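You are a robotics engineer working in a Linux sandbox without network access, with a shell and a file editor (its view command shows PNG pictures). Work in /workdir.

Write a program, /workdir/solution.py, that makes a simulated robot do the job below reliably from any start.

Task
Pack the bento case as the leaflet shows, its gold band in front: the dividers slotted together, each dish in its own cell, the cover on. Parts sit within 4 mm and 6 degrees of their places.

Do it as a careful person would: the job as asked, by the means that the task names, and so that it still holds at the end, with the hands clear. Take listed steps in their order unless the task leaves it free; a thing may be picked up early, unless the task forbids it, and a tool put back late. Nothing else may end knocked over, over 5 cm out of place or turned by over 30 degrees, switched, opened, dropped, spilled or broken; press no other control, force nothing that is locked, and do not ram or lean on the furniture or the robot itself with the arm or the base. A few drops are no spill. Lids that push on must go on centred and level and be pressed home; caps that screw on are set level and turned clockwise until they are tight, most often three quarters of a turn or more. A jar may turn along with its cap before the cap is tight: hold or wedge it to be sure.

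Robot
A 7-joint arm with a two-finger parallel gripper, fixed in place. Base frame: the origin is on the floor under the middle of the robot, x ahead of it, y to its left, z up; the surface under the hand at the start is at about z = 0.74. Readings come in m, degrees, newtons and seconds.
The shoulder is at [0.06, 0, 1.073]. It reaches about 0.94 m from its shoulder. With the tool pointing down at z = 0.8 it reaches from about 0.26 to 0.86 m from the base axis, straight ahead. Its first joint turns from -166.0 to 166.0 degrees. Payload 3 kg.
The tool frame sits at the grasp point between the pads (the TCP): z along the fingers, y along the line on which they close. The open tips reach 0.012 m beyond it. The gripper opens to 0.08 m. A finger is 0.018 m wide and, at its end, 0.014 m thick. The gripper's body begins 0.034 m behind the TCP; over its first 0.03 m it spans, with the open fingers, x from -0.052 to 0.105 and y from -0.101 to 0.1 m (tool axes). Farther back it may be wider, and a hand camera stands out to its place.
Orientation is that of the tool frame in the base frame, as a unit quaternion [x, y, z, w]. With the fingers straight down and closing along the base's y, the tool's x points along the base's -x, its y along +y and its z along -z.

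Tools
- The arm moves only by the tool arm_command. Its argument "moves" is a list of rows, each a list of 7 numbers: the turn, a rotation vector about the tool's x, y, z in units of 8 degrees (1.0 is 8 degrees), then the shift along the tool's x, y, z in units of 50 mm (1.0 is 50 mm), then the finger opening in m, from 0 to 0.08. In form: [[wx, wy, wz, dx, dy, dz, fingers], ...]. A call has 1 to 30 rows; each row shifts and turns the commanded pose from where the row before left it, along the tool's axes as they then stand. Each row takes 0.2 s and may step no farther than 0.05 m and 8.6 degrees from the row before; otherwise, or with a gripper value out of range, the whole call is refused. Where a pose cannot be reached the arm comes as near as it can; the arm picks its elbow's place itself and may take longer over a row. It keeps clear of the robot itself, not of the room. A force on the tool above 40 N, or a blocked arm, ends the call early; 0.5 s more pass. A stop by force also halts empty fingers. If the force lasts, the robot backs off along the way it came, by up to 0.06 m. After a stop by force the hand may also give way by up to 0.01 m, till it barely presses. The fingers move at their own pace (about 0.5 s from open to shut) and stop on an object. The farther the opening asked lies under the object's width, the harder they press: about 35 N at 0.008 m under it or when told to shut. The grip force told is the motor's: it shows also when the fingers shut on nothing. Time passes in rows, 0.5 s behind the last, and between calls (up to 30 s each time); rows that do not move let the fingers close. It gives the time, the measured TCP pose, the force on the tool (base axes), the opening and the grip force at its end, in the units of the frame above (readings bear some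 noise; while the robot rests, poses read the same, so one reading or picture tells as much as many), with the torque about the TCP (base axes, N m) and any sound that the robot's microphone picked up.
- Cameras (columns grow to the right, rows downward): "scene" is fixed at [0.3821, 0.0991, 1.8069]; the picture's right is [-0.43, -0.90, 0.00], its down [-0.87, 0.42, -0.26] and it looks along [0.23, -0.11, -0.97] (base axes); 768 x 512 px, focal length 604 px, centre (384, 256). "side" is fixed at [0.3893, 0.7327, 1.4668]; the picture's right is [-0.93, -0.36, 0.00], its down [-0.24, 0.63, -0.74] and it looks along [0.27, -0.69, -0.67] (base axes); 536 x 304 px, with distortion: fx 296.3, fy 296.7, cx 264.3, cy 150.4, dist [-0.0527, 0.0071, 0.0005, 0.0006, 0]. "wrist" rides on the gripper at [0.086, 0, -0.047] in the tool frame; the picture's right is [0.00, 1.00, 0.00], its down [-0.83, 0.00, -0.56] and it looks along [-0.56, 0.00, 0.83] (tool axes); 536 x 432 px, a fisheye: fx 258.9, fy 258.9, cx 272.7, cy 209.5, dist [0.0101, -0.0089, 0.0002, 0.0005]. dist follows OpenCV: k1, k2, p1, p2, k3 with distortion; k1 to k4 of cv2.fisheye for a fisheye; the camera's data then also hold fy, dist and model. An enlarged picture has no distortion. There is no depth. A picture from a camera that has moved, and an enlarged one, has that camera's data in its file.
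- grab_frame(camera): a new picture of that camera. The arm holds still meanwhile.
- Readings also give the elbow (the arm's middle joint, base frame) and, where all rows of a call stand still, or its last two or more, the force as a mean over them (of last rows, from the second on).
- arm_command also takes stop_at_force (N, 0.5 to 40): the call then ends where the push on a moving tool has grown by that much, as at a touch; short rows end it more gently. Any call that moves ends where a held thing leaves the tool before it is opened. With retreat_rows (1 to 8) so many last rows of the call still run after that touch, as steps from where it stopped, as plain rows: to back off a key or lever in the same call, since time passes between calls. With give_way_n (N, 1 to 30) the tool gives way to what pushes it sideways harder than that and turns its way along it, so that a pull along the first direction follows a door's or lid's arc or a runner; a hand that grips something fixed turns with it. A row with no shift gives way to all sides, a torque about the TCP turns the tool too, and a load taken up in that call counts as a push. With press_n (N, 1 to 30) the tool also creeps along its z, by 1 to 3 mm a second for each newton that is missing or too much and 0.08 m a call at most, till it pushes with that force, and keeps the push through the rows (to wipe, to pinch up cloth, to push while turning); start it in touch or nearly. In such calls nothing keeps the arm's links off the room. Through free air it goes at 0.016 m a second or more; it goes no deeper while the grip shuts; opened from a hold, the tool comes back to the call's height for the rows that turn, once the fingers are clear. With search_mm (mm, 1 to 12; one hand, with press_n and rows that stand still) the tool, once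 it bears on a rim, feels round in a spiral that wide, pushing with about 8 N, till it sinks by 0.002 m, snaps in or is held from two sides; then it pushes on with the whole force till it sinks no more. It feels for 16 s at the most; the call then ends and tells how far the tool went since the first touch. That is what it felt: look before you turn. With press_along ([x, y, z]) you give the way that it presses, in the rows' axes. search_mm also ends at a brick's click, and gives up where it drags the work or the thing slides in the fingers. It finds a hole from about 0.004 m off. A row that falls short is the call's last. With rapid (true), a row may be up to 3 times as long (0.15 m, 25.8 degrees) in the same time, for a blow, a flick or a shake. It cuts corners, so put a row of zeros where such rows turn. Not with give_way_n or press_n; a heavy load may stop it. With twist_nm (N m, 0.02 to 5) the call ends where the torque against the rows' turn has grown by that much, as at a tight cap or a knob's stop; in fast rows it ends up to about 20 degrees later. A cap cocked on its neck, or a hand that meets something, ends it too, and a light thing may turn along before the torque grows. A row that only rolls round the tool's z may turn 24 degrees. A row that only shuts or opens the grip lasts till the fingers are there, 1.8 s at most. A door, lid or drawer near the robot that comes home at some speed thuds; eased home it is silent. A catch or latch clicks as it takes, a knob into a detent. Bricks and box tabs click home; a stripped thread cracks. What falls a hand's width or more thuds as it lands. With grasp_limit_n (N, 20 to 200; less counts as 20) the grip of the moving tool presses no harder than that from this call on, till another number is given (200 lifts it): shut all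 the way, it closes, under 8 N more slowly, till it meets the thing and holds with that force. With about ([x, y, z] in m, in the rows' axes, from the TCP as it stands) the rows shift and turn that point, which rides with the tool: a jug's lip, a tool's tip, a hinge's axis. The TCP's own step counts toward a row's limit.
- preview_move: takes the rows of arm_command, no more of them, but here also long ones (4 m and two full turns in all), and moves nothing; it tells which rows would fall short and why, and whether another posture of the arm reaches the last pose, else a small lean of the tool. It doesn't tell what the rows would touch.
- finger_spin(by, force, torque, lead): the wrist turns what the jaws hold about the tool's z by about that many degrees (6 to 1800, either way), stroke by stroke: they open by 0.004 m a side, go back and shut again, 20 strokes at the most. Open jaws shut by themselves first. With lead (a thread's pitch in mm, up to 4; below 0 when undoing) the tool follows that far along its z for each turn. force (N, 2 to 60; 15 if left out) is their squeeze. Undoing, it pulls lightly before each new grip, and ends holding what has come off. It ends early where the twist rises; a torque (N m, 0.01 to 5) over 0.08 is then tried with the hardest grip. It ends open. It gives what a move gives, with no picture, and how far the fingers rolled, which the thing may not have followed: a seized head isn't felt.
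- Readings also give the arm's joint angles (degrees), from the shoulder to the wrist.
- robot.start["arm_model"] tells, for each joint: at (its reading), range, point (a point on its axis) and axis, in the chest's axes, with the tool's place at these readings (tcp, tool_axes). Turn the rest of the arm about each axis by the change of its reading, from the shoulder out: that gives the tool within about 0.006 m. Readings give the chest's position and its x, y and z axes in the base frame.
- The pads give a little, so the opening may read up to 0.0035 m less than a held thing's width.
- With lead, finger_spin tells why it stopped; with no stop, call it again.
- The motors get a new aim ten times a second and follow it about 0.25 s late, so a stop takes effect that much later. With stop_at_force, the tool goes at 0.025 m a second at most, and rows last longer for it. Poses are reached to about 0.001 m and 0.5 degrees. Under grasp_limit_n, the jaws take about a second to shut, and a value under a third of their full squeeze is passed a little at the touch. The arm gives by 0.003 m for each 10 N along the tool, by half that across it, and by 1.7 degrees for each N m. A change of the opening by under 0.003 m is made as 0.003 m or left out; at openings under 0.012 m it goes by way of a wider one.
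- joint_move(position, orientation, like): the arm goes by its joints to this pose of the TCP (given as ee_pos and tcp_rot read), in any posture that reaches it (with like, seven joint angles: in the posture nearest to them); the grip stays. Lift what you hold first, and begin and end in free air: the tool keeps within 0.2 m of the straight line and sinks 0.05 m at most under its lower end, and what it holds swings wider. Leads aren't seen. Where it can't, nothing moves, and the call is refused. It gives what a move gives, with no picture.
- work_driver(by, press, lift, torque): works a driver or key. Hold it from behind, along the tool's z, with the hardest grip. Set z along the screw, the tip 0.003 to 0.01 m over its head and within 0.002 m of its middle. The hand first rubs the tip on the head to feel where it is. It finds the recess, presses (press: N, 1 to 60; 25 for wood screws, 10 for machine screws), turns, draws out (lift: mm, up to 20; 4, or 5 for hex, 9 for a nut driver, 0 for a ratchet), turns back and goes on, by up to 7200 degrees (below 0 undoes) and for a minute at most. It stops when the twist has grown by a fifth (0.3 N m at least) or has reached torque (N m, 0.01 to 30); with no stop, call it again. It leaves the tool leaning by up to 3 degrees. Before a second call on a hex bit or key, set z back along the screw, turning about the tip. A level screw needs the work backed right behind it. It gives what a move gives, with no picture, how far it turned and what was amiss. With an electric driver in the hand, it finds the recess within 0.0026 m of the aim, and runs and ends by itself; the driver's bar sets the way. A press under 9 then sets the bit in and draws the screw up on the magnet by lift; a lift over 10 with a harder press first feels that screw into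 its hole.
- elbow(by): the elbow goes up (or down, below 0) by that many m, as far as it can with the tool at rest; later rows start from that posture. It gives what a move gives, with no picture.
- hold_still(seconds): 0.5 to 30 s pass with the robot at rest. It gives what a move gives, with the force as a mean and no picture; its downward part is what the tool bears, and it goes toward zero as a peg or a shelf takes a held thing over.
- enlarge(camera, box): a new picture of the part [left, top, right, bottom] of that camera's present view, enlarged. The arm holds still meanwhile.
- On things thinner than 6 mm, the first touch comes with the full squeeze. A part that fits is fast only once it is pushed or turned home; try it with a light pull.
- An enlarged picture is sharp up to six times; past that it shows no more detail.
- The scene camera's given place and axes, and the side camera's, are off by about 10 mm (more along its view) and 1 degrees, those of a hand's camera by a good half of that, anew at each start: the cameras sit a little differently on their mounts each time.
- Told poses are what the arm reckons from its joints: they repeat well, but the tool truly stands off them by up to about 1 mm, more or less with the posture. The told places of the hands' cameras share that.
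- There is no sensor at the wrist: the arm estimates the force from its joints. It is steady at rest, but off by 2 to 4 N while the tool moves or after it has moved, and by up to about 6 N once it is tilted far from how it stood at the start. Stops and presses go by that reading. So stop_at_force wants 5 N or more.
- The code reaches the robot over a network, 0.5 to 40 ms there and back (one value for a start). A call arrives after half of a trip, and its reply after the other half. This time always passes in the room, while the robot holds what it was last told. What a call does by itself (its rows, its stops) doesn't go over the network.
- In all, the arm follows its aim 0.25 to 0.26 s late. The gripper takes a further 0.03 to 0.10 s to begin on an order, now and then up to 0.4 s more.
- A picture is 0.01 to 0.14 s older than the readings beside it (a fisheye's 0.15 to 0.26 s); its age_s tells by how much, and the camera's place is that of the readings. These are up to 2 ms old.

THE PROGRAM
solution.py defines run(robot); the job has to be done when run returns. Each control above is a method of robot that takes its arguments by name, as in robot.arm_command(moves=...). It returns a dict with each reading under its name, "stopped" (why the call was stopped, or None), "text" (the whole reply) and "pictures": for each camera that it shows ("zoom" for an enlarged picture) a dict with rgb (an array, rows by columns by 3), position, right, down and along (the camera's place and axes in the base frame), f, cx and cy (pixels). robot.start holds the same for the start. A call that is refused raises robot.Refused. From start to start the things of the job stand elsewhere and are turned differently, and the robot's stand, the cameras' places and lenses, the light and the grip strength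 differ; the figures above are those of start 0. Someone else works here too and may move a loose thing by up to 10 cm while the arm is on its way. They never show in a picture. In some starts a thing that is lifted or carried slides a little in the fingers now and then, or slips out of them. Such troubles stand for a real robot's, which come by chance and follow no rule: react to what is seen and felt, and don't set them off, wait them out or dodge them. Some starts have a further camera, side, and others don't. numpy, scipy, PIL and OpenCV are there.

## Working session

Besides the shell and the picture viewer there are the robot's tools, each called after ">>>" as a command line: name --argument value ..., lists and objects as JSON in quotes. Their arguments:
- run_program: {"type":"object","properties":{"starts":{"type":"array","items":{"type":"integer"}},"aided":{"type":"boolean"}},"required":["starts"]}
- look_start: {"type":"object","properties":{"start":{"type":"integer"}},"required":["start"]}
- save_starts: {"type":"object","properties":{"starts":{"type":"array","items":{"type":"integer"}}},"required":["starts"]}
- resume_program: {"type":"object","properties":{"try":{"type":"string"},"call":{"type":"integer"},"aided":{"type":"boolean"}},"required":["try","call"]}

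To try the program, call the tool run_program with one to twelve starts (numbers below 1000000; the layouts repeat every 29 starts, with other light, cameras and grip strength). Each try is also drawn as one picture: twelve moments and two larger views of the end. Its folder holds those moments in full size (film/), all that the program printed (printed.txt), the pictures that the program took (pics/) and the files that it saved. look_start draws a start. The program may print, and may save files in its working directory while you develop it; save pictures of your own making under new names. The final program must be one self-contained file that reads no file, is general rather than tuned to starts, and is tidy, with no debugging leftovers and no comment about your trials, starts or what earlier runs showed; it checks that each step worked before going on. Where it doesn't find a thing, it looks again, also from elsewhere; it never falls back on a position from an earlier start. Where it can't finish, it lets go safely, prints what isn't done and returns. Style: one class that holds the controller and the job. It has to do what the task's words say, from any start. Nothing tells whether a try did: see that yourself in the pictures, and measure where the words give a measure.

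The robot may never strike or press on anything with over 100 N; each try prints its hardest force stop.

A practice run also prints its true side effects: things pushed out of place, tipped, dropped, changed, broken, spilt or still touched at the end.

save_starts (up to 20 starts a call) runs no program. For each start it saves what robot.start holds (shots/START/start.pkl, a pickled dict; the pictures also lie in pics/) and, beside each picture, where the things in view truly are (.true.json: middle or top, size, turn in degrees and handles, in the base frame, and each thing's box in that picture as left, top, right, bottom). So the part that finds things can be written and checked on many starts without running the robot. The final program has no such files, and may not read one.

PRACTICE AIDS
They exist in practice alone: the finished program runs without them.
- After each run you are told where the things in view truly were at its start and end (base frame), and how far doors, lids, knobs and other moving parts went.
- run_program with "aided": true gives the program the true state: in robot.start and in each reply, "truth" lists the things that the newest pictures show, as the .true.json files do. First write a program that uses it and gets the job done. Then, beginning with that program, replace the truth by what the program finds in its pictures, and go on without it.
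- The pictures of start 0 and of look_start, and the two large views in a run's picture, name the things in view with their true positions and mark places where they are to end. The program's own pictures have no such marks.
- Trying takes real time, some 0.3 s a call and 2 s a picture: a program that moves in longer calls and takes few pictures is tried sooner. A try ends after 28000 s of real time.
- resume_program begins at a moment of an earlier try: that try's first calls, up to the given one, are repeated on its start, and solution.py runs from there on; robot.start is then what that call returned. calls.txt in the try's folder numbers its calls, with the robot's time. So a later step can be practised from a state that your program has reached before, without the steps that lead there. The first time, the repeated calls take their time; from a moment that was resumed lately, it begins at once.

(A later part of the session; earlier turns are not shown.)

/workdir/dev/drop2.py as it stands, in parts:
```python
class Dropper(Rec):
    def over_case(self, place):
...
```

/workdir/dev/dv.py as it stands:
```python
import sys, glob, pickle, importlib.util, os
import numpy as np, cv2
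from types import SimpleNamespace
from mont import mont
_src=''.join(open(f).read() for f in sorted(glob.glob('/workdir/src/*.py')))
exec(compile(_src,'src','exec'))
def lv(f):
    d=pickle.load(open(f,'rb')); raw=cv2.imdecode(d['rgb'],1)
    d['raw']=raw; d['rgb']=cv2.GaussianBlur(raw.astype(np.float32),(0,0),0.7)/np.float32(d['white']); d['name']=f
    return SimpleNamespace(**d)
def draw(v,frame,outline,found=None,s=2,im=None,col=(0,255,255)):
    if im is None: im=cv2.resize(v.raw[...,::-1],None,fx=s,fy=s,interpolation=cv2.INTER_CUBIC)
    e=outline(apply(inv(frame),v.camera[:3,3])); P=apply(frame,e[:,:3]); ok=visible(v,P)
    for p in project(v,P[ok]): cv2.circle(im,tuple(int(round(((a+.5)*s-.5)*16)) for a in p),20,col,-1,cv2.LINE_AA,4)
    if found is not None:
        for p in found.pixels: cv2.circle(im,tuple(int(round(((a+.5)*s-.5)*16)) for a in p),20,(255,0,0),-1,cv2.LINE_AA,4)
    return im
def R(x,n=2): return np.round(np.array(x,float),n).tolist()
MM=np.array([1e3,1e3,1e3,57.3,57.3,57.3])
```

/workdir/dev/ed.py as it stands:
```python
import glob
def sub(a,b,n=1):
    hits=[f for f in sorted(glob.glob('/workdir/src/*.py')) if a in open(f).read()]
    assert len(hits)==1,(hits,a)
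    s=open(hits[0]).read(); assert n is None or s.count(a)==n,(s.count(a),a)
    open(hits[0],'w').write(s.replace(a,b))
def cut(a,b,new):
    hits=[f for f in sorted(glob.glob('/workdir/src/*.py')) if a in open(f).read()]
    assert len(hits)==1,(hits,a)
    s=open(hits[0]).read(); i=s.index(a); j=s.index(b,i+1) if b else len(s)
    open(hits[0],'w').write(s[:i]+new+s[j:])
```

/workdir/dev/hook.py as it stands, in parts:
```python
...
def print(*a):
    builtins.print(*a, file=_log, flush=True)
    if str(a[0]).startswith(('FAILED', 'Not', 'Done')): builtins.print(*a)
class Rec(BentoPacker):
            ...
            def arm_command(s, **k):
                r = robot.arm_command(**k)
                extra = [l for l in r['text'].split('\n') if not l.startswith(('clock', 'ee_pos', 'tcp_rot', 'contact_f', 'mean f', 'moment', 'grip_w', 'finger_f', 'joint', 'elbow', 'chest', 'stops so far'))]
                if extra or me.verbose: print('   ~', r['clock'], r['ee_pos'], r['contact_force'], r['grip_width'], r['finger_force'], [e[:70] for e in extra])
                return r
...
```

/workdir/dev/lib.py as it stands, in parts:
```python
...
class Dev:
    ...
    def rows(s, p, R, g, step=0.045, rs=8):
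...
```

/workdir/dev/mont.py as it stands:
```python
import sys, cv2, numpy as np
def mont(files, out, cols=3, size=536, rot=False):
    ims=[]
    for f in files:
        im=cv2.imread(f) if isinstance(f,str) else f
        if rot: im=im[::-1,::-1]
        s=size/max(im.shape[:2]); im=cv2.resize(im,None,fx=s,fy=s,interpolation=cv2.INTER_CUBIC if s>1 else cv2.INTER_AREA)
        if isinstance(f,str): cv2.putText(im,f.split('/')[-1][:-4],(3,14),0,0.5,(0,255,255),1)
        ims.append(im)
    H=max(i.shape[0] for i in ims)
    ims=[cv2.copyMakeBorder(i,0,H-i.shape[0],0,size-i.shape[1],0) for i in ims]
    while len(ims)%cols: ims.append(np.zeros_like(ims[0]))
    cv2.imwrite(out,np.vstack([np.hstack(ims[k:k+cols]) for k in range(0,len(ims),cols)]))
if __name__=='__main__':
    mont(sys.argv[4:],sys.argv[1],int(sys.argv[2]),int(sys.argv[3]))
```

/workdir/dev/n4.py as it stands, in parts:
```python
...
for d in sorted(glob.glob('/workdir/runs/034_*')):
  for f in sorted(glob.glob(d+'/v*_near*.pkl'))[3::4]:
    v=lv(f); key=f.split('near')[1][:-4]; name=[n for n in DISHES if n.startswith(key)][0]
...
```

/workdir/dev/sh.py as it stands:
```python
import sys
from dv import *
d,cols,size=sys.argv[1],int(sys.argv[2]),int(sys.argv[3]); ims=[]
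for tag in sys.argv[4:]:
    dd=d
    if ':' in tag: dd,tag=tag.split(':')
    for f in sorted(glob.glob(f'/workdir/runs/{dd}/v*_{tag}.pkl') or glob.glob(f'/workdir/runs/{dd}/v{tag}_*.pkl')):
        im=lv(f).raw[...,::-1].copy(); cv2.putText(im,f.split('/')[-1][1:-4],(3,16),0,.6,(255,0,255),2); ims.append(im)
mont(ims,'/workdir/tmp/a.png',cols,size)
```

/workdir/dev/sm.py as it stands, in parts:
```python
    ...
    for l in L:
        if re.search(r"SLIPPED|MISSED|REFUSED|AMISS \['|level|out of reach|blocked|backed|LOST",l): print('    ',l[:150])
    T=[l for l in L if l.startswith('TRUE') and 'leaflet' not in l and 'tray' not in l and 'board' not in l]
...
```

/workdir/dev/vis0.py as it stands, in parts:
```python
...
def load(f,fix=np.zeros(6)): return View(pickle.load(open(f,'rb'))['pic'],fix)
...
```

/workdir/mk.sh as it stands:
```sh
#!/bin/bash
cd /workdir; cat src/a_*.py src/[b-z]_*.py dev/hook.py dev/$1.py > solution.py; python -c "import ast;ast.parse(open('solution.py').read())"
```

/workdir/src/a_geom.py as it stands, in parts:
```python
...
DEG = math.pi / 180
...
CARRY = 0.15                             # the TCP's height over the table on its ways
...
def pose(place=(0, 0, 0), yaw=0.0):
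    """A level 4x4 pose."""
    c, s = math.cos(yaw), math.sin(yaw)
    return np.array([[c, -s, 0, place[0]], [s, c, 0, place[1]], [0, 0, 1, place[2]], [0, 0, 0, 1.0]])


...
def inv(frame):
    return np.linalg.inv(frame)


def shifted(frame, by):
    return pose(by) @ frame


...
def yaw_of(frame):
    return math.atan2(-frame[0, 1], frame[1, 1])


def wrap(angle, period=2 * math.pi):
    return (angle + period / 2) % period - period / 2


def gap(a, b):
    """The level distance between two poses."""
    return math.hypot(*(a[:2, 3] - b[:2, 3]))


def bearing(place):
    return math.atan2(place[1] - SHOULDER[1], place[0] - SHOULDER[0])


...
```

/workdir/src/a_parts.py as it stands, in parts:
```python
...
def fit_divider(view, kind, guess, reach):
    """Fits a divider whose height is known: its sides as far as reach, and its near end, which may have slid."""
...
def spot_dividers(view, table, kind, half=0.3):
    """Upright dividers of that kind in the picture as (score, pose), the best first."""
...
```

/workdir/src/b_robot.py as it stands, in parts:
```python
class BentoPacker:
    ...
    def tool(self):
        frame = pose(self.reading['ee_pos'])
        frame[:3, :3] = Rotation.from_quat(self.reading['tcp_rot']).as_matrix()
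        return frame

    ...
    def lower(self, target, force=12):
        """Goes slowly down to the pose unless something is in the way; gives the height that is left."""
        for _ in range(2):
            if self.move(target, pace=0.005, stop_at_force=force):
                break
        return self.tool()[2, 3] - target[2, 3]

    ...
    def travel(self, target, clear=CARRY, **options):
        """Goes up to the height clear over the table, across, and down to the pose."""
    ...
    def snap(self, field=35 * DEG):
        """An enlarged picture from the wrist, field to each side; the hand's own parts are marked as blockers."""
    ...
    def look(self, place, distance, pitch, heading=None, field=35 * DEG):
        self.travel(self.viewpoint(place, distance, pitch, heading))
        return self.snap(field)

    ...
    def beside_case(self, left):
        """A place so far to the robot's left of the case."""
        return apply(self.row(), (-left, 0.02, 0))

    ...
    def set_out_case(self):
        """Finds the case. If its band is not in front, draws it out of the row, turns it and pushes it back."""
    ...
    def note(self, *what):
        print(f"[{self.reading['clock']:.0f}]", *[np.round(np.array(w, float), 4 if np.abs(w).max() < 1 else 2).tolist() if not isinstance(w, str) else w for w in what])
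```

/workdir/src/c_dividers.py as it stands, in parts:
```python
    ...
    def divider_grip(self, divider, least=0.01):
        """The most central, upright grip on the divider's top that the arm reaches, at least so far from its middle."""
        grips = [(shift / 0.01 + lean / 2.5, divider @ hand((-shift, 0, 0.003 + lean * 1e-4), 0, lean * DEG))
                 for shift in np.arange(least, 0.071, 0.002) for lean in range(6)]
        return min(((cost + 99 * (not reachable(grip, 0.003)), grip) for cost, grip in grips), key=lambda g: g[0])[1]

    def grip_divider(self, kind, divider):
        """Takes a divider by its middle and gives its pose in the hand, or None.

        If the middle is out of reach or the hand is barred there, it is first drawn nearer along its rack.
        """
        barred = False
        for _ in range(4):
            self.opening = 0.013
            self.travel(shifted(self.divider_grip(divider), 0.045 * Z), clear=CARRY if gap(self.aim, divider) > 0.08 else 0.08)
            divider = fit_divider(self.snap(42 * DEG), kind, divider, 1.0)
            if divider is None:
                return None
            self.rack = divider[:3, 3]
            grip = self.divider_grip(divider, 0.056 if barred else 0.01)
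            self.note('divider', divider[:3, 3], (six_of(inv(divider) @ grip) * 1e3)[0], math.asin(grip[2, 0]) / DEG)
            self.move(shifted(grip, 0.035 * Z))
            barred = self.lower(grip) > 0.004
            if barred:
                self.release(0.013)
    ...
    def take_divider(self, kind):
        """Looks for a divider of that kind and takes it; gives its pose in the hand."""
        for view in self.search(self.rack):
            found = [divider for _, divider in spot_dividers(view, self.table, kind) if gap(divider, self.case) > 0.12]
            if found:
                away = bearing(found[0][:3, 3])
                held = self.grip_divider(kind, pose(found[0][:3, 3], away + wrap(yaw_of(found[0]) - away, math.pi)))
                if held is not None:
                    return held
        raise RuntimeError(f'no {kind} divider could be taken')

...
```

```bash
cd /workdir; grep -hE "DROPPED|FALLEN|truth|stroke|fallen grip|MISSED|SLIPPED" runs/035_start1{46,47,48,50}/log.txt | cut -c1-110; tail -22 runs/035_start151/log.txt | cut -c1-220; grep -A3 -B3 SLIPPED runs/035_start149/log.txt | cut -c1-200;  cd dev; python sh.py 035_start149 3 500 $(ls ../runs/035_start149 | grep pkl | tail -7 | head -3 | cut -c2-4) $(ls ../runs/035_start151 | grep pkl | tail -3 | cut -c2-4 | sed 's/^/035_start151:/')
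```

```text
[271] DROPPED pink soy bean
[420] DROPPED white pork
[458] FALLEN white pork 0.635 [0.7666, 0.3966, 0.7636] 93.52
   truth [([0.767, 0.397, 0.765], 90)]
[470] fallen grip 0.5703 -0.0 10.81
[481] stroke -4.0 -0.42 90.0 1.49
[492] stroke -45.0 23.0 0.0 -0.2452
[220] DROPPED purple knotweed
[251] FALLEN purple knotweed 0.5802 [0.6267, -0.196, 0.7778] 36.62
   truth [([0.628, -0.196, 0.778], 35)]
[264] fallen grip 0.3251 -0.0 1.21
[275] stroke -37.0 -0.3985 0.0 0.5365
[423] DROPPED yellow black bean
[454] FALLEN yellow black bean 0.4882 [0.7005, -0.0088, 0.75] 19.32
[477] FALLEN yellow black bean 0.535 [0.7321, -0.2696, 0.7635] 86.24
   truth [([0.733, -0.27, 0.765], 90)]
[490] fallen grip 0.4571 -0.0 -0.0283
[500] stroke -4.0 -0.2404 -90.0 1.18
[512] stroke 22.0 -23.0 0.0 1.21
[294] DROPPED pink soy bean
[326] FALLEN pink soy bean 0.6678 [0.6212, -0.2174, 0.7642] 89.8
   truth [([0.622, -0.218, 0.765], 90)]
[421] DROPPED white pork
[509] FALLEN pink soy bean 0.6928 [0.6015, -0.2349, 0.7634] 90.82
   truth [([0.602, -0.236, 0.765], 90)]
[520] fallen grip -0.3925 -0.0 -0.0272
[530] stroke 1.0 0.1845 -90.0 0.128
[542] stroke 22.0 -23.0 0.0 0.2291
[258] SLIPPED [0.5659, -0.3369, 0.8897]
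[287] FALLEN green radish 0.5174 [0.5624, -0.3592, 0.7638] 87.22
   truth [([0.562, -0.359, 0.765], 90)]
[308] DROPPED brown rice
[394] DROPPED orange plum
[557] FALLEN green radish 0.5938 [0.5224, -0.3379, 0.7636] 86.31
   truth [([0.523, -0.338, 0.765], 90)]
[570] fallen grip 0.5264 -0.0 -0.4554
[581] stroke 4.0 0.3106 90.0 0.216
[592] stroke -45.0 23.0 0.0 -0.3397
[0] rough case 0.9087 [0.6073, -0.1596, 0.772]
[28] calibrated 0.8684 [-2.12, -4.56, -6.09, -0.12, 0.39, 0.38] [0.6145, -0.1599, 0.7722] -87.12
[38] divider [0.6465, 0.2203, 0.7732] -10.0 -0.0
[44] grasp 2.8 42.7
[50] DROPPED green radish
[52] SYNC [23.9, 18.5, -9.5, 131.0, 39.2, 10.9, -47.3]
[56] sight case 0.7891 [-0.0742, -0.817, -0.0181, -0.2564]
[56] SEATED 0.0 [0.0, 0.0]
   ~ 64.4 [0.6779, 0.1164, 0.841] [1.9, 0.5, 2.1] 0.0132 0.0 ['stopped in row 9: the force on the tool passed its limit at 40 N (the ']
   ~ 66.8 [0.6777, 0.1166, 0.841] [-1.1, -0.5, 3.6] 0.0132 0.0 ['stopped in row 9: the force on the tool passed its limit at 40 N (the ']
Not done: the dividers, the dishes, the cover (something is in the way of the arm).
[70] SYNC [11.5, 26.9, -0.9, 109.2, 0.8, 44.4, -11.8]
```

View /workdir/tmp/a.png

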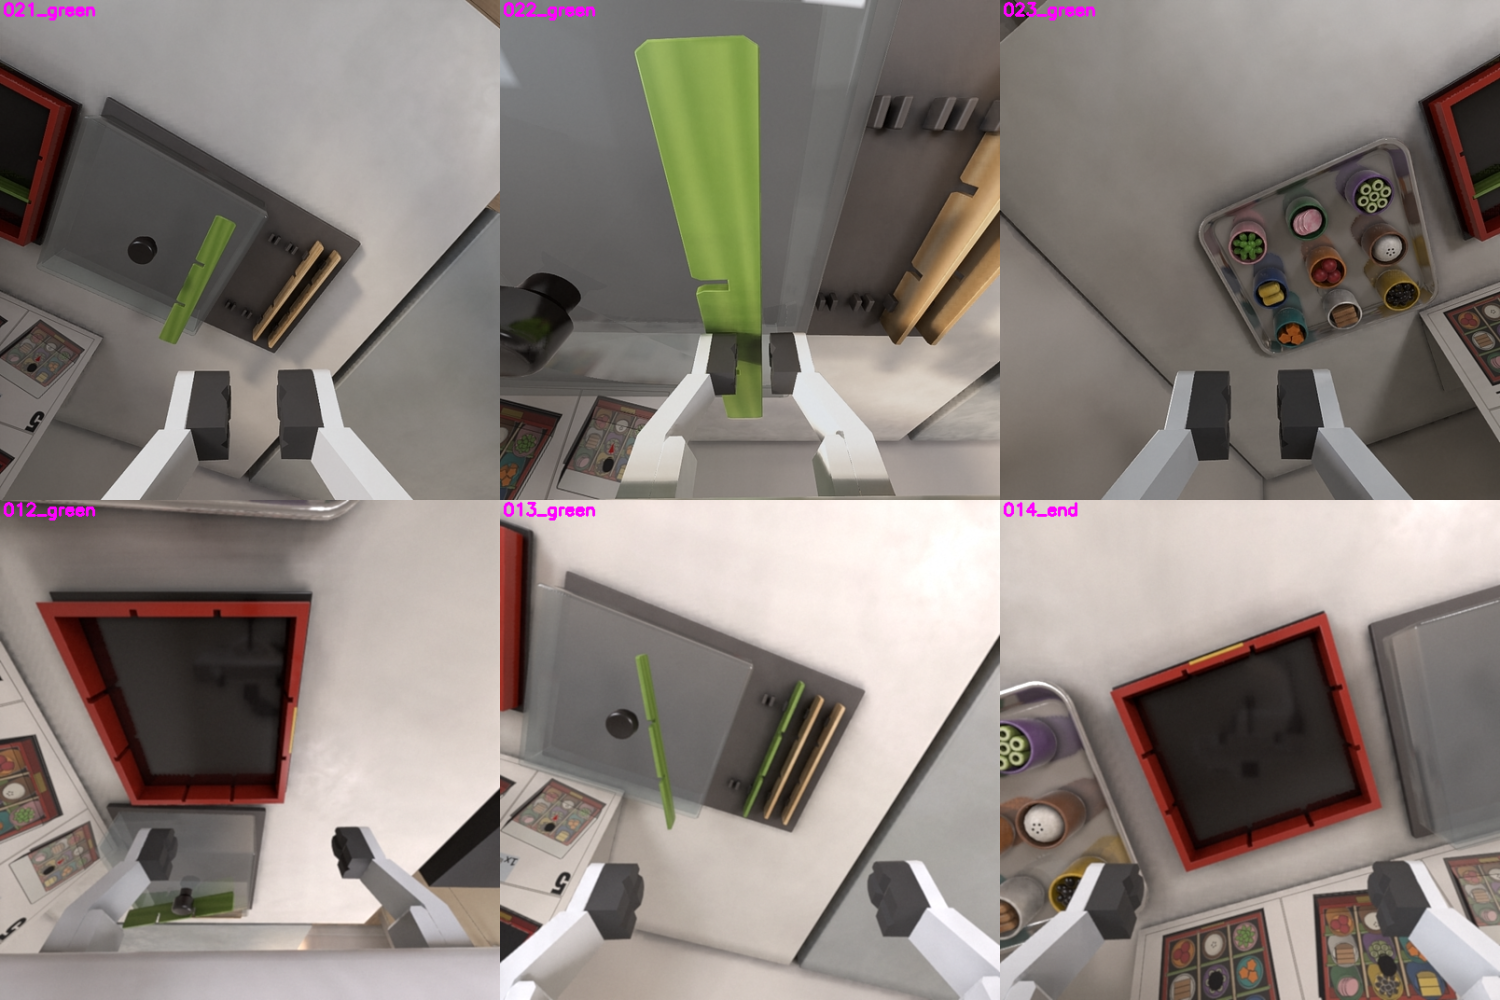

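```bash
cd /workdir/dev; cat > n5.py <<'E'
from dv import *
import re
for f in sorted(glob.glob('/workdir/runs/*/log.txt')):
    L=open(f).read().split('\n'); d=os.path.dirname(f)
    for i,l in enumerate(L):
        if 'SLIPPED' not in l: continue
        t=float(l[1:l.index(']')]); p=np.array(eval(l.split('SLIPPED')[1]))
        fs=sorted(glob.glob(d+'/v*.pkl')); prev=None; nxt=None
        for g in fs:
            v=pickle.load(open(g,'rb'))
            if v['clock']<t-.6: prev=v; pg=g
            elif nxt is None: nxt=v
        if prev is None or not prev['truth']: continue
        tp=prev['tool'][:3,3]
        k=[x for x in L[max(0,i-3):i] if '~' in x]
        print(d[-12:],pg.split('_')[-1][:-4],'z',R((p[2]-.74)*1e3,0),'horiz',R(np.hypot(*(p-tp)[:2])*1e3,0),re.findall(r'row \d+',k[-1]) if k else '', 'thud' in ''.join(k))
E
python n5.py; python - <<'E'
import pickle
s=pickle.load(open('/workdir/shots/0/start.pkl','rb'))
print([j['range'] for j in s['arm_model']['joints']] if 'joints' in s['arm_model'] else s['arm_model'])
E
```

```text
/026_start20 blue z 82.0 horiz 1.0 ['row 1'] False
/026_start23 blue z 70.0 horiz 0.0 ['row 4'] False
029_start108 purple z 149.0 horiz 6.0 ['row 4'] False
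030_start114 blue z 71.0 horiz 1.0 ['row 4'] False
030_start116 pink z 82.0 horiz 0.0 ['row 1'] False
031_start131 pale z 149.0 horiz 4.0 ['row 5'] False
031_start131 white z 150.0 horiz 21.0 ['row 5'] False
033_start136 orange z 150.0 horiz 1.0 ['row 4'] False
033_start138 white z 150.0 horiz 0.0 ['row 4'] False
033_start139 blue z 72.0 horiz 1.0 ['row 4'] False
033_start139 teal z 150.0 horiz 49.0 ['row 5'] True
033_start140 pale z 55.0 horiz 2.0 ['row 3'] False
033_start141 orange z 150.0 horiz 1.0 ['row 4'] False
033_start141 white z 73.0 horiz 234.0 ['row 10'] False
034_start150 pre z 138.0 horiz 1.0 ['row 4'] False
035_start150 green z 150.0 horiz 54.0 ['row 6'] True
{'at': [13.42, -22.12, 1.68, 145.27, 0.76, 56.85, 14.59], 'range': [[-164.0, 164.0], [-99.0, 99.0], [-164.0, 164.0], [6.0, 174.0], [-164.0, 164.0], [-33.0, 179.0], [-209.0, 119.0]], 'point': [[0.06, 0.0, 0.0], [0.06, 0.0, 0.0], [-0.0558, -0.0276, 0.2927], [0.018, -0.0075, 0.3238], [0.3725, 0.0857, 0.1829], [0.3725, 0.0857, 0.1829], [0.4577, 0.1079, 0.0759]], 'axis': [[0.0, 0.0, 1.0], [-0.2321, 0.9727, 0.0], [-0.3663, -0.0874, 0.9264], [-0.2585, 0.9659, -0.0111], [0.8103, 0.2106, -0.5468], [-0.2515, 0.9679, 0.0001], [-0.0001, 0.0, -1.0]], 'slides': [False, False, False, False, False, False, False], 'tcp': [0.4577, 0.1079, -0.0241], 'tool_axes': [[-1.0, 0.0003, 0.0001], [0.0003, 1.0, 0.0], [-0.0001, 0.0, -1.0]]}
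```

```bash
cd /workdir; cat > dev/drop3.py <<'E'
class Dropper(Rec):
    at = None
    def command(self, rows, **options):
        if self.at is not None and self.holding and len(rows) > 8:
            k, self.at = self.at, None
            self.reading = self.robot.arm_command(moves=[[*map(float, row), 0.0 if i < k else 0.02] for i, row in enumerate(rows[:k + 1])])
            self.opening, self.holding, self.aim, self.aim_is_rough = 0.02, False, self.tool(), True
            self.note('DROPPED', k, self.aim[:3, 3])
            raise self.Slipped
        return super().command(rows, **options)
def run(robot):
    b = Dropper(robot); rng = np.random.default_rng(int(robot.start['ee_pos'][0] * 1e4))
    b.set_out_case(); b.rack = b.beside_case(0.38)
    for n, kind in enumerate(('green', 'green', 'pale', 'pale')):
        b.tag = kind
        try:
            held = b.take_divider(kind)
            b.at = int(rng.integers(3, 6))
            b.over_case(inv(held) if kind == 'green' else pose(yaw=math.pi / 2) @ inv(held))
        except b.Slipped: pass
        except RuntimeError: break
        b.tag = f'wide{n}{kind}'; b.opening = 0.08
        b.look(b.rack, 0.36, 22 * DEG)
        T = [t for t in b._truth if kind in t['name'] and 'divider' in t['name']]
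        print('LIES', kind, [(t['centre'], t['yaw'], t['tilt']) for t in T])
        T = [t for t in T if t['tilt'] > 3 or abs(t['centre'][2] - .761) > .002]
        if T:
            b.tag = f'near{n}{kind}'
            c = np.array(T[0]['centre']) + rng.normal(0, 0.005, 3)
            for turn, pitch in ((-60, 25), (0, 30), (70, 25), (0, 0)):
                b.look(c, 0.26, pitch * DEG, bearing(c) + turn * DEG)
            break
E
./mk.sh drop3
```

```text
(no output)
```

>>> run_program --starts '[146,147,148,149,150,151,152,153]' --aided true

```text
start 146: the program ran to its end; ended at 85 s after 63 calls; force stops 0; side effects: none; picture: runs/036_start146/film.png
truly, at the start (base frame, m): bento case middle [0.537, 0.46, 0.756], turned -45.0 degrees; long green divider middle [0.252, 0.745, 0.761], turned 51.0 degrees; short pale divider middle [0.21, 0.779, 0.761], turned 51.0 degrees; long green divider middle [0.273, 0.728, 0.761], turned 51.0 degrees; short pale divider middle [0.231, 0.762, 0.761], turned 51.0 degrees; clear cover middle [0.377, 0.644, 0.79], turned -39.0 degrees; blue omelette dish middle [0.79, 0.207, 0.764], turned -54.0 degrees; yellow black bean dish middle [0.759, 0.377, 0.764], turned -54.0 degrees; green radish dish middle [0.684, 0.227, 0.764], turned -54.0 degrees; teal carrot dish middle [0.85, 0.25, 0.764], turned -54.0 degrees; purple knotweed dish middle [0.638, 0.291, 0.764], turned -54.0 degrees; white pork dish middle [0.804, 0.314, 0.764], turned -54.0 degrees; pink soy bean dish middle [0.73, 0.164, 0.764], turned -54.0 degrees; brown rice dish middle [0.699, 0.334, 0.764], turned -54.0 degrees; orange plum dish middle [0.744, 0.27, 0.764], turned -54.0 degrees
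truly, at the end (base frame, m): bento case middle [0.537, 0.46, 0.756], turned -45.0 degrees; long green divider middle [0.263, 0.733, 0.758], turned 51.0 degrees; short pale divider middle [0.21, 0.779, 0.761], turned 51.0 degrees; long green divider middle [0.274, 0.728, 0.761], turned 51.0 degrees; short pale divider middle [0.231, 0.762, 0.761], turned 51.0 degrees; clear cover middle [0.377, 0.644, 0.79], turned -39.0 degrees; blue omelette dish middle [0.79, 0.207, 0.764], turned -54.0 degrees; yellow black bean dish middle [0.759, 0.377, 0.764], turned -54.0 degrees; green radish dish middle [0.684, 0.227, 0.764], turned -54.0 degrees; teal carrot dish middle [0.85, 0.25, 0.764], turned -54.0 degrees; purple knotweed dish middle [0.638, 0.291, 0.764], turned -54.0 degrees; white pork dish middle [0.804, 0.314, 0.764], turned -54.0 degrees; pink soy bean dish middle [0.73, 0.164, 0.764], turned -54.0 degrees; brown rice dish middle [0.699, 0.334, 0.764], turned -54.0 degrees; orange plum dish middle [0.744, 0.27, 0.764], turned -54.0 degrees; divider board middle [0.327, 0.685, 0.749], turned -39.0 degrees

start 147: the program ran to its end; ended at 70 s after 50 calls; force stops 0; side effects: none; picture: runs/036_start147/film.png
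truly, at the start (base frame, m): bento case middle [0.647, -0.071, 0.756], turned -87.0 degrees; long green divider middle [0.707, 0.343, 0.761], turned -1.0 degrees; short pale divider middle [0.708, 0.397, 0.761], turned -1.0 degrees; long green divider middle [0.707, 0.316, 0.761], turned -1.0 degrees; short pale divider middle [0.708, 0.37, 0.761], turned -1.0 degrees; clear cover middle [0.705, 0.182, 0.79], turned -91.0 degrees; blue omelette dish middle [0.659, -0.421, 0.764], turned -86.0 degrees; yellow black bean dish middle [0.723, -0.261, 0.764], turned -86.0 degrees; green radish dish middle [0.58, -0.348, 0.764], turned -86.0 degrees; teal carrot dish middle [0.733, -0.416, 0.764], turned -86.0 degrees; purple knotweed dish middle [0.575, -0.27, 0.764], turned -86.0 degrees; white pork dish middle [0.728, -0.339, 0.764], turned -86.0 degrees; pink soy bean dish middle [0.585, -0.426, 0.764], turned -86.0 degrees; brown rice dish middle [0.649, -0.265, 0.764], turned -86.0 degrees; orange plum dish middle [0.661, -0.327, 0.764], turned -171.0 degrees; divider board middle [0.706, 0.247, 0.749], turned -91.0 degrees
truly, at the end (base frame, m): bento case middle [0.647, -0.071, 0.756], turned -87.0 degrees; long green divider middle [0.708, 0.344, 0.761], turned -1.0 degrees; short pale divider middle [0.708, 0.397, 0.761], turned -1.0 degrees; long green divider middle [0.692, 0.297, 0.751], turned -1.0 degrees; short pale divider middle [0.708, 0.37, 0.761], turned -1.0 degrees; clear cover middle [0.705, 0.182, 0.79], turned -91.0 degrees; blue omelette dish middle [0.659, -0.421, 0.764], turned -86.0 degrees; yellow black bean dish middle [0.723, -0.261, 0.764], turned -86.0 degrees; green radish dish middle [0.58, -0.348, 0.764], turned -86.0 degrees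; teal carrot dish middle [0.733, -0.416, 0.764], turned -86.0 degrees; purple knotweed dish middle [0.575, -0.27, 0.764], turned -86.0 degrees; white pork dish middle [0.728, -0.339, 0.764], turned -86.0 degrees; pink soy bean dish middle [0.585, -0.426, 0.764], turned -86.0 degrees; brown rice dish middle [0.649, -0.265, 0.764], turned -86.0 degrees; orange plum dish middle [0.661, -0.327, 0.764], turned -171.0 degrees; divider board middle [0.706, 0.247, 0.749], turned -91.0 degrees

start 148: the program ran to its end; ended at 65 s after 49 calls; force stops 0; side effects: none; picture: runs/036_start148/film.png
truly, at the start (base frame, m): bento case middle [0.604, -0.008, 0.756], turned -91.0 degrees; long green divider middle [0.615, 0.396, 0.761], turned -2.0 degrees; short pale divider middle [0.617, 0.45, 0.761], turned -2.0 degrees; long green divider middle [0.614, 0.369, 0.761], turned -2.0 degrees; short pale divider middle [0.616, 0.423, 0.761], turned -2.0 degrees; clear cover middle [0.609, 0.235, 0.79], turned -92.0 degrees; blue omelette dish middle [0.617, -0.361, 0.764], turned -82.0 degrees; yellow black bean dish middle [0.669, -0.196, 0.764], turned -82.0 degrees; green radish dish middle [0.533, -0.294, 0.764], turned -82.0 degrees; teal carrot dish middle [0.691, -0.351, 0.764], turned -82.0 degrees; purple knotweed dish middle [0.522, -0.217, 0.764], turned -82.0 degrees; white pork dish middle [0.68, -0.273, 0.764], turned -82.0 degrees; pink soy bean dish middle [0.544, -0.371, 0.764], turned -82.0 degrees; brown rice dish middle [0.595, -0.207, 0.764], turned -82.0 degrees; orange plum dish middle [0.606, -0.284, 0.764], turned -82.0 degrees; square steel tray middle [0.606, -0.284, 0.75], turned -82.0 degrees
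truly, at the end (base frame, m): bento case middle [0.604, -0.008, 0.756], turned -91.0 degrees; long green divider middle [0.615, 0.397, 0.761], turned -2.0 degrees; short pale divider middle [0.617, 0.45, 0.761], turned -2.0 degrees; long green divider middle [0.61, 0.386, 0.758], turned -2.0 degrees; short pale divider middle [0.616, 0.423, 0.761], turned -2.0 degrees; clear cover middle [0.609, 0.235, 0.79], turned -92.0 degrees; blue omelette dish middle [0.617, -0.361, 0.764], turned -82.0 degrees; yellow black bean dish middle [0.669, -0.196, 0.764], turned -82.0 degrees; green radish dish middle [0.533, -0.294, 0.764], turned -82.0 degrees; teal carrot dish middle [0.691, -0.351, 0.764], turned -82.0 degrees; purple knotweed dish middle [0.522, -0.217, 0.764], turned -82.0 degrees; white pork dish middle [0.68, -0.273, 0.764], turned -82.0 degrees; pink soy bean dish middle [0.544, -0.371, 0.764], turned -82.0 degrees; brown rice dish middle [0.595, -0.207, 0.764], turned -82.0 degrees; orange plum dish middle [0.606, -0.284, 0.764], turned -82.0 degrees; divider board middle [0.611, 0.3, 0.749], turned -92.0 degrees

start 149: the program ran to its end; ended at 89 s after 65 calls; force stops 0; side effects: none; picture: runs/036_start149/film.png
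truly, at the start (base frame, m): bento case middle [0.523, 0.456, 0.756], turned -45.0 degrees; long green divider middle [0.24, 0.735, 0.761], turned 44.0 degrees; short pale divider middle [0.203, 0.774, 0.761], turned 44.0 degrees; long green divider middle [0.259, 0.715, 0.761], turned 44.0 degrees; short pale divider middle [0.222, 0.754, 0.761], turned 44.0 degrees; clear cover middle [0.352, 0.619, 0.79], turned -46.0 degrees; blue omelette dish middle [0.79, 0.216, 0.764], turned -52.0 degrees; yellow black bean dish middle [0.751, 0.384, 0.764], turned -52.0 degrees; green radish dish middle [0.683, 0.231, 0.764], turned -52.0 degrees; teal carrot dish middle [0.848, 0.262, 0.764], turned -52.0 degrees; purple knotweed dish middle [0.635, 0.292, 0.764], turned -52.0 degrees; white pork dish middle [0.799, 0.323, 0.764], turned -52.0 degrees; pink soy bean dish middle [0.732, 0.17, 0.764], turned -52.0 degrees; brown rice dish middle [0.693, 0.338, 0.764], turned -52.0 degrees; orange plum dish middle [0.741, 0.277, 0.764], turned -52.0 degrees
truly, at the end (base frame, m): bento case middle [0.523, 0.456, 0.756], turned -45.0 degrees; long green divider middle [0.241, 0.735, 0.761], turned 44.0 degrees; short pale divider middle [0.203, 0.773, 0.761], turned 44.0 degrees; long green divider middle [0.259, 0.715, 0.761], turned 44.0 degrees; short pale divider middle [0.222, 0.754, 0.761], turned 44.0 degrees; clear cover middle [0.353, 0.618, 0.79], turned -46.0 degrees; blue omelette dish middle [0.79, 0.216, 0.764], turned -52.0 degrees; yellow black bean dish middle [0.751, 0.384, 0.764], turned -52.0 degrees; green radish dish middle [0.683, 0.231, 0.764], turned -52.0 degrees; teal carrot dish middle [0.848, 0.262, 0.764], turned -52.0 degrees; purple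 knotweed dish middle [0.635, 0.292, 0.764], turned -52.0 degrees; white pork dish middle [0.799, 0.323, 0.764], turned -52.0 degrees; pink soy bean dish middle [0.732, 0.17, 0.764], turned -52.0 degrees; brown rice dish middle [0.693, 0.338, 0.764], turned -52.0 degrees; orange plum dish middle [0.741, 0.277, 0.764], turned -52.0 degrees; divider board middle [0.307, 0.666, 0.749], turned -46.0 degrees

start 150: the program ran to its end; ended at 68 s after 50 calls; force stops 0; side effects: none; picture: runs/036_start150/film.png
truly, at the start (base frame, m): bento case middle [0.613, -0.115, 0.756], turned -88.0 degrees; long green divider middle [0.609, 0.298, 0.761], turned -5.0 degrees; short pale divider middle [0.614, 0.352, 0.761], turned -5.0 degrees; long green divider middle [0.606, 0.272, 0.761], turned -5.0 degrees; short pale divider middle [0.612, 0.325, 0.761], turned -5.0 degrees; clear cover middle [0.594, 0.138, 0.79], turned -95.0 degrees; blue omelette dish middle [0.602, -0.467, 0.764], turned -95.0 degrees; yellow black bean dish middle [0.69, -0.318, 0.764], turned -95.0 degrees; green radish dish middle [0.535, -0.382, 0.764], turned -95.0 degrees; teal carrot dish middle [0.676, -0.473, 0.764], turned -95.0 degrees; purple knotweed dish middle [0.542, -0.305, 0.764], turned -95.0 degrees; white pork dish middle [0.683, -0.396, 0.764], turned -95.0 degrees; pink soy bean dish middle [0.528, -0.46, 0.764], turned -95.0 degrees; brown rice dish middle [0.616, -0.311, 0.764], turned -95.0 degrees; orange plum dish middle [0.609, -0.389, 0.764], turned -95.0 degrees
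truly, at the end (base frame, m): bento case middle [0.613, -0.115, 0.756], turned -88.0 degrees; long green divider middle [0.609, 0.298, 0.761], turned -5.0 degrees; short pale divider middle [0.614, 0.352, 0.761], turned -5.0 degrees; long green divider middle [0.608, 0.281, 0.76], turned -8.0 degrees; short pale divider middle [0.612, 0.325, 0.761], turned -5.0 degrees; clear cover middle [0.594, 0.138, 0.79], turned -95.0 degrees; blue omelette dish middle [0.602, -0.467, 0.764], turned -95.0 degrees; yellow black bean dish middle [0.69, -0.318, 0.764], turned -95.0 degrees; green radish dish middle [0.535, -0.382, 0.764], turned -95.0 degrees; teal carrot dish middle [0.676, -0.473, 0.764], turned -95.0 degrees; purple knotweed dish middle [0.542, -0.305, 0.764], turned -95.0 degrees; white pork dish middle [0.683, -0.396, 0.764], turned -95.0 degrees; pink soy bean dish middle [0.528, -0.46, 0.764], turned -95.0 degrees; brown rice dish middle [0.616, -0.311, 0.764], turned -95.0 degrees; orange plum dish middle [0.609, -0.389, 0.764], turned -95.0 degrees; divider board middle [0.6, 0.203, 0.749], turned -95.0 degrees

start 151: the program ran to its end; ended at 67 s after 49 calls; force stops 0; side effects: none; picture: runs/036_start151/film.png
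truly, at the start (base frame, m): bento case middle [0.615, -0.159, 0.756], turned -87.0 degrees; long green divider middle [0.646, 0.248, 0.761], turned 0.0 degrees; short pale divider middle [0.646, 0.302, 0.761], turned 0.0 degrees; long green divider middle [0.646, 0.221, 0.761], turned 0.0 degrees; short pale divider middle [0.646, 0.275, 0.761], turned 0.0 degrees; clear cover middle [0.645, 0.087, 0.79], turned -90.0 degrees; blue omelette dish middle [0.626, -0.514, 0.764], turned -89.0 degrees; yellow black bean dish middle [0.698, -0.357, 0.764], turned -89.0 degrees; green radish dish middle [0.551, -0.437, 0.764], turned -89.0 degrees; teal carrot dish middle [0.7, -0.513, 0.764], turned -89.0 degrees; purple knotweed dish middle [0.55, -0.359, 0.764], turned -89.0 degrees; white pork dish middle [0.699, -0.435, 0.764], turned -89.0 degrees; pink soy bean dish middle [0.552, -0.515, 0.764], turned -89.0 degrees; brown rice dish middle [0.624, -0.358, 0.764], turned -89.0 degrees; orange plum dish middle [0.625, -0.436, 0.764], turned -89.0 degrees; divider board middle [0.646, 0.152, 0.749], turned -90.0 degrees
truly, at the end (base frame, m): bento case middle [0.615, -0.159, 0.756], turned -87.0 degrees; long green divider middle [0.646, 0.248, 0.761], turned 0.0 degrees; short pale divider middle [0.646, 0.302, 0.761], turned 0.0 degrees; long green divider middle [0.63, 0.201, 0.751], turned 0.0 degrees; short pale divider middle [0.646, 0.275, 0.761], turned 0.0 degrees; clear cover middle [0.645, 0.087, 0.79], turned -90.0 degrees; blue omelette dish middle [0.626, -0.514, 0.764], turned -89.0 degrees; yellow black bean dish middle [0.698, -0.357, 0.764], turned -89.0 degrees; green radish dish middle [0.551, -0.437, 0.764], turned -89.0 degrees;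 teal carrot dish middle [0.7, -0.513, 0.764], turned -89.0 degrees; purple knotweed dish middle [0.55, -0.359, 0.764], turned -89.0 degrees; white pork dish middle [0.699, -0.435, 0.764], turned -89.0 degrees; pink soy bean dish middle [0.552, -0.515, 0.764], turned -89.0 degrees; brown rice dish middle [0.624, -0.358, 0.764], turned -89.0 degrees; orange plum dish middle [0.625, -0.436, 0.764], turned -89.0 degrees; divider board middle [0.646, 0.152, 0.749], turned -90.0 degrees

start 152: the program ran to its end; ended at 84 s after 63 calls; force stops 0; side effects: none; picture: runs/036_start152/film.png
truly, at the start (base frame, m): bento case middle [0.595, -0.108, 0.756], turned -87.0 degrees; long green divider middle [0.615, 0.301, 0.761], turned 0.0 degrees; short pale divider middle [0.615, 0.355, 0.761], turned 0.0 degrees; long green divider middle [0.615, 0.274, 0.761], turned 0.0 degrees; short pale divider middle [0.615, 0.328, 0.761], turned 0.0 degrees; clear cover middle [0.615, 0.14, 0.79], turned -90.0 degrees; blue omelette dish middle [0.62, -0.477, 0.764], turned -90.0 degrees; yellow black bean dish middle [0.693, -0.32, 0.764], turned -90.0 degrees; green radish dish middle [0.545, -0.399, 0.764], turned -90.0 degrees; teal carrot dish middle [0.694, -0.476, 0.764], turned -90.0 degrees; purple knotweed dish middle [0.545, -0.321, 0.764], turned -90.0 degrees; white pork dish middle [0.693, -0.398, 0.764], turned -90.0 degrees; pink soy bean dish middle [0.546, -0.477, 0.764], turned -90.0 degrees; brown rice dish middle [0.619, -0.321, 0.764], turned -90.0 degrees; orange plum dish middle [0.619, -0.399, 0.764], turned -90.0 degrees; divider board middle [0.615, 0.205, 0.749], turned -90.0 degrees
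truly, at the end (base frame, m): bento case middle [0.595, -0.108, 0.756], turned -87.0 degrees; long green divider middle [0.615, 0.311, 0.76], turned 0.0 degrees; short pale divider middle [0.615, 0.355, 0.761], turned 0.0 degrees; long green divider middle [0.615, 0.274, 0.761], turned 0.0 degrees; short pale divider middle [0.615, 0.328, 0.761], turned 0.0 degrees; clear cover middle [0.615, 0.14, 0.79], turned -90.0 degrees; blue omelette dish middle [0.62, -0.477, 0.764], turned -90.0 degrees; yellow black bean dish middle [0.693, -0.32, 0.764], turned -90.0 degrees; green radish dish middle [0.545, -0.399, 0.764], turned -90.0 degrees; teal carrot dish middle [0.694, -0.476, 0.764], turned -90.0 degrees; purple knotweed dish middle [0.545, -0.321, 0.764], turned -90.0 degrees; white pork dish middle [0.693, -0.398, 0.764], turned -90.0 degrees; pink soy bean dish middle [0.546, -0.477, 0.764], turned -90.0 degrees; brown rice dish middle [0.619, -0.321, 0.764], turned -90.0 degrees; orange plum dish middle [0.619, -0.399, 0.764], turned -90.0 degrees; divider board middle [0.615, 0.205, 0.749], turned -90.0 degrees

start 153: the program ran to its end; ended at 68 s after 50 calls; force stops 0; side effects: none; picture: runs/036_start153/film.png
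truly, at the start (base frame, m): bento case middle [0.644, 0.002, 0.756], turned -94.0 degrees; long green divider middle [0.647, 0.404, 0.761], turned 2.0 degrees; short pale divider middle [0.645, 0.458, 0.761], turned 2.0 degrees; long green divider middle [0.648, 0.377, 0.761], turned 2.0 degrees; short pale divider middle [0.646, 0.431, 0.761], turned 2.0 degrees; clear cover middle [0.653, 0.244, 0.79], turned -88.0 degrees; blue omelette dish middle [0.685, -0.37, 0.764], turned -74.0 degrees; yellow black bean dish middle [0.712, -0.199, 0.764], turned -74.0 degrees; green radish dish middle [0.592, -0.316, 0.764], turned -74.0 degrees; teal carrot dish middle [0.756, -0.349, 0.764], turned -74.0 degrees; purple knotweed dish middle [0.57, -0.241, 0.764], turned -74.0 degrees; white pork dish middle [0.734, -0.274, 0.764], turned -74.0 degrees; pink soy bean dish middle [0.614, -0.39, 0.764], turned -74.0 degrees; brown rice dish middle [0.641, -0.22, 0.764], turned -74.0 degrees; orange plum dish middle [0.663, -0.295, 0.764], turned -74.0 degrees; divider board middle [0.651, 0.309, 0.749], turned -88.0 degrees
truly, at the end (base frame, m): bento case middle [0.644, 0.002, 0.756], turned -94.0 degrees; long green divider middle [0.647, 0.404, 0.761], turned 2.0 degrees; short pale divider middle [0.645, 0.458, 0.761], turned 2.0 degrees; long green divider middle [0.647, 0.376, 0.761], turned 2.0 degrees; short pale divider middle [0.646, 0.431, 0.761], turned 2.0 degrees; clear cover middle [0.653, 0.244, 0.79], turned -88.0 degrees; blue omelette dish middle [0.685, -0.37, 0.764], turned -74.0 degrees; yellow black bean dish middle [0.712, -0.199, 0.764], turned -74.0 degrees; green radish dish middle [0.592, -0.316, 0.764], turned -74.0 degrees; teal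 carrot dish middle [0.756, -0.349, 0.764], turned -74.0 degrees; purple knotweed dish middle [0.57, -0.241, 0.764], turned -74.0 degrees; white pork dish middle [0.734, -0.274, 0.764], turned -74.0 degrees; pink soy bean dish middle [0.614, -0.39, 0.764], turned -74.0 degrees; brown rice dish middle [0.641, -0.22, 0.764], turned -74.0 degrees; orange plum dish middle [0.663, -0.295, 0.764], turned -74.0 degrees; divider board middle [0.651, 0.309, 0.749], turned -88.0 degrees
```

```bash
cd /workdir; grep -hE "DROPPED|LIES" runs/036_*/log.txt | cut -c1-130; cd dev; python - <<'E'
from dv import *
ims=[]
for d in sorted(glob.glob('/workdir/runs/036_*')):
    fs=sorted(glob.glob(d+'/v*_near*.pkl'))
    for f in fs[1::4]:
        im=lv(f).raw[40:496,40:496,::-1].copy(); cv2.putText(im,d[-3:]+f.split('/')[-1][1:-4],(3,16),0,.6,(255,0,255),2); ims.append(im)
mont(ims,'/workdir/tmp/a.png',4,380)
E
```

```text
[46] DROPPED 3.0 [0.2457, 0.7367, 0.8898]
LIES green [([0.251, 0.744, 0.761], 51.0, 0), ([0.273, 0.728, 0.761], 51.0, 0)]
[65] DROPPED 5.0 [0.2799, 0.7014, 0.8898]
LIES green [([0.263, 0.733, 0.758], 51.0, 130), ([0.274, 0.728, 0.761], 51.0, 11)]
[48] DROPPED 5.0 [0.6893, 0.2646, 0.8889]
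LIES green [([0.708, 0.344, 0.761], -1.0, 8), ([0.692, 0.297, 0.751], -1.0, 90)]
[45] DROPPED 4.0 [0.6043, 0.3542, 0.8908]
LIES green [([0.615, 0.397, 0.761], -2.0, 11), ([0.61, 0.386, 0.758], -2.0, 130)]
[47] DROPPED 3.0 [0.2529, 0.7094, 0.8883]
LIES green [([0.241, 0.735, 0.761], 44.0, 0), ([0.26, 0.716, 0.761], 44.0, 0)]
[68] DROPPED 4.0 [0.2657, 0.6997, 0.8885]
LIES green [([0.241, 0.735, 0.761], 44.0, 0), ([0.259, 0.715, 0.761], 44.0, 5)]
[47] DROPPED 4.0 [0.5976, 0.2548, 0.8891]
LIES green [([0.609, 0.298, 0.761], -5.0, 0), ([0.608, 0.281, 0.76], -8.0, 90)]
[46] DROPPED 5.0 [0.6331, 0.17, 0.8905]
LIES green [([0.646, 0.248, 0.761], 0.0, 0), ([0.63, 0.201, 0.751], 0.0, 90)]
[45] DROPPED 3.0 [0.605, 0.3003, 0.889]
LIES green [([0.615, 0.301, 0.761], 0.0, 0), ([0.615, 0.274, 0.761], 0.0, 0)]
[64] DROPPED 4.0 [0.6048, 0.2824, 0.8889]
LIES green [([0.615, 0.311, 0.76], 0.0, 91), ([0.615, 0.274, 0.761], 0.0, 0)]
[47] DROPPED 4.0 [0.6388, 0.3635, 0.8892]
LIES green [([0.647, 0.404, 0.761], 2.0, 0), ([0.647, 0.376, 0.761], 2.0, 8)]
```

View /workdir/tmp/a.png

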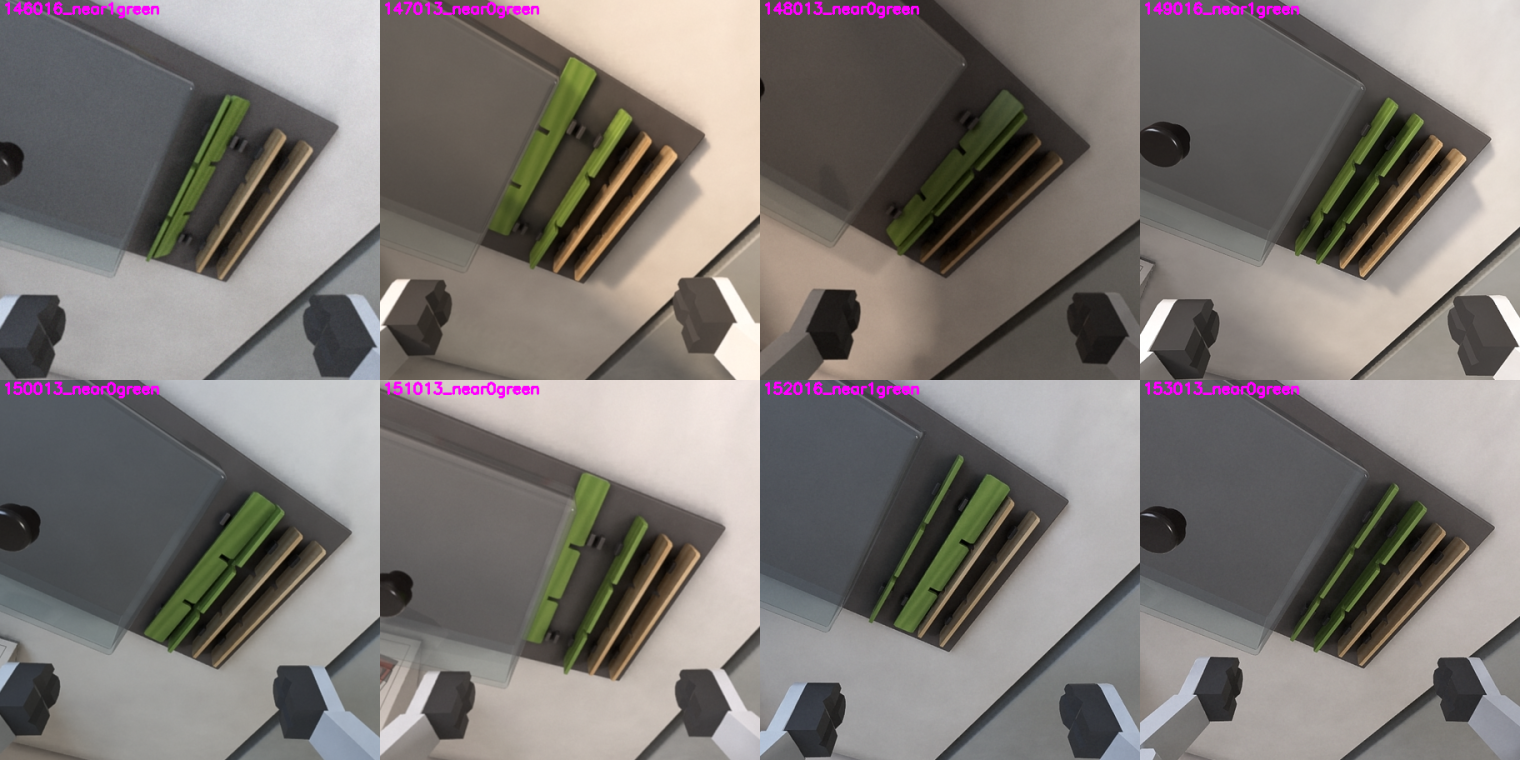

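```bash
cd /workdir; ls runs/035_start146 | grep -v pkl; cat runs/035_start146/printed.txt | head -5; cd dev; python - <<'E'
from ed import *
sub("""            self.travel(shifted(self.divider_grip(divider), 0.045 * Z), clear=CARRY if gap(self.aim, divider) > 0.08 else 0.08)
            divider = fit_divider(self.snap(42 * DEG), kind, divider, 1.0)
""","""            above = shifted(self.divider_grip(divider), 0.045 * Z)
            self.travel(shifted(above, 0.027 * Z))
            divider = fit_divider(self.snap(42 * DEG), kind, divider, 1.0) if self.lower(above) < 0.004 else None
""")
cut("            found = [divider for _, divider in spot_dividers","        raise RuntimeError(f'no {kind} divider could","""            for divider in [divider for _, divider in spot_dividers(view, self.table, kind) if gap(divider, self.case) > 0.12][:2]:
                away = bearing(divider[:3, 3])
                held = self.grip_divider(kind, pose(divider[:3, 3], away + wrap(yaw_of(divider) - away, math.pi)))
                if held is not None:
                    return held
""")
E
cd ..; sed -i 's/SLIPPED|MISSED|REFUSED/SLIPPED|MISSED|FALLEN|stroke|REFUSED/' dev/sm.py; ./mk.sh full
```

```text
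calls.txt
film
film.png
log.txt
pics
printed.txt
solution.py
Done: the bento case is packed.
```

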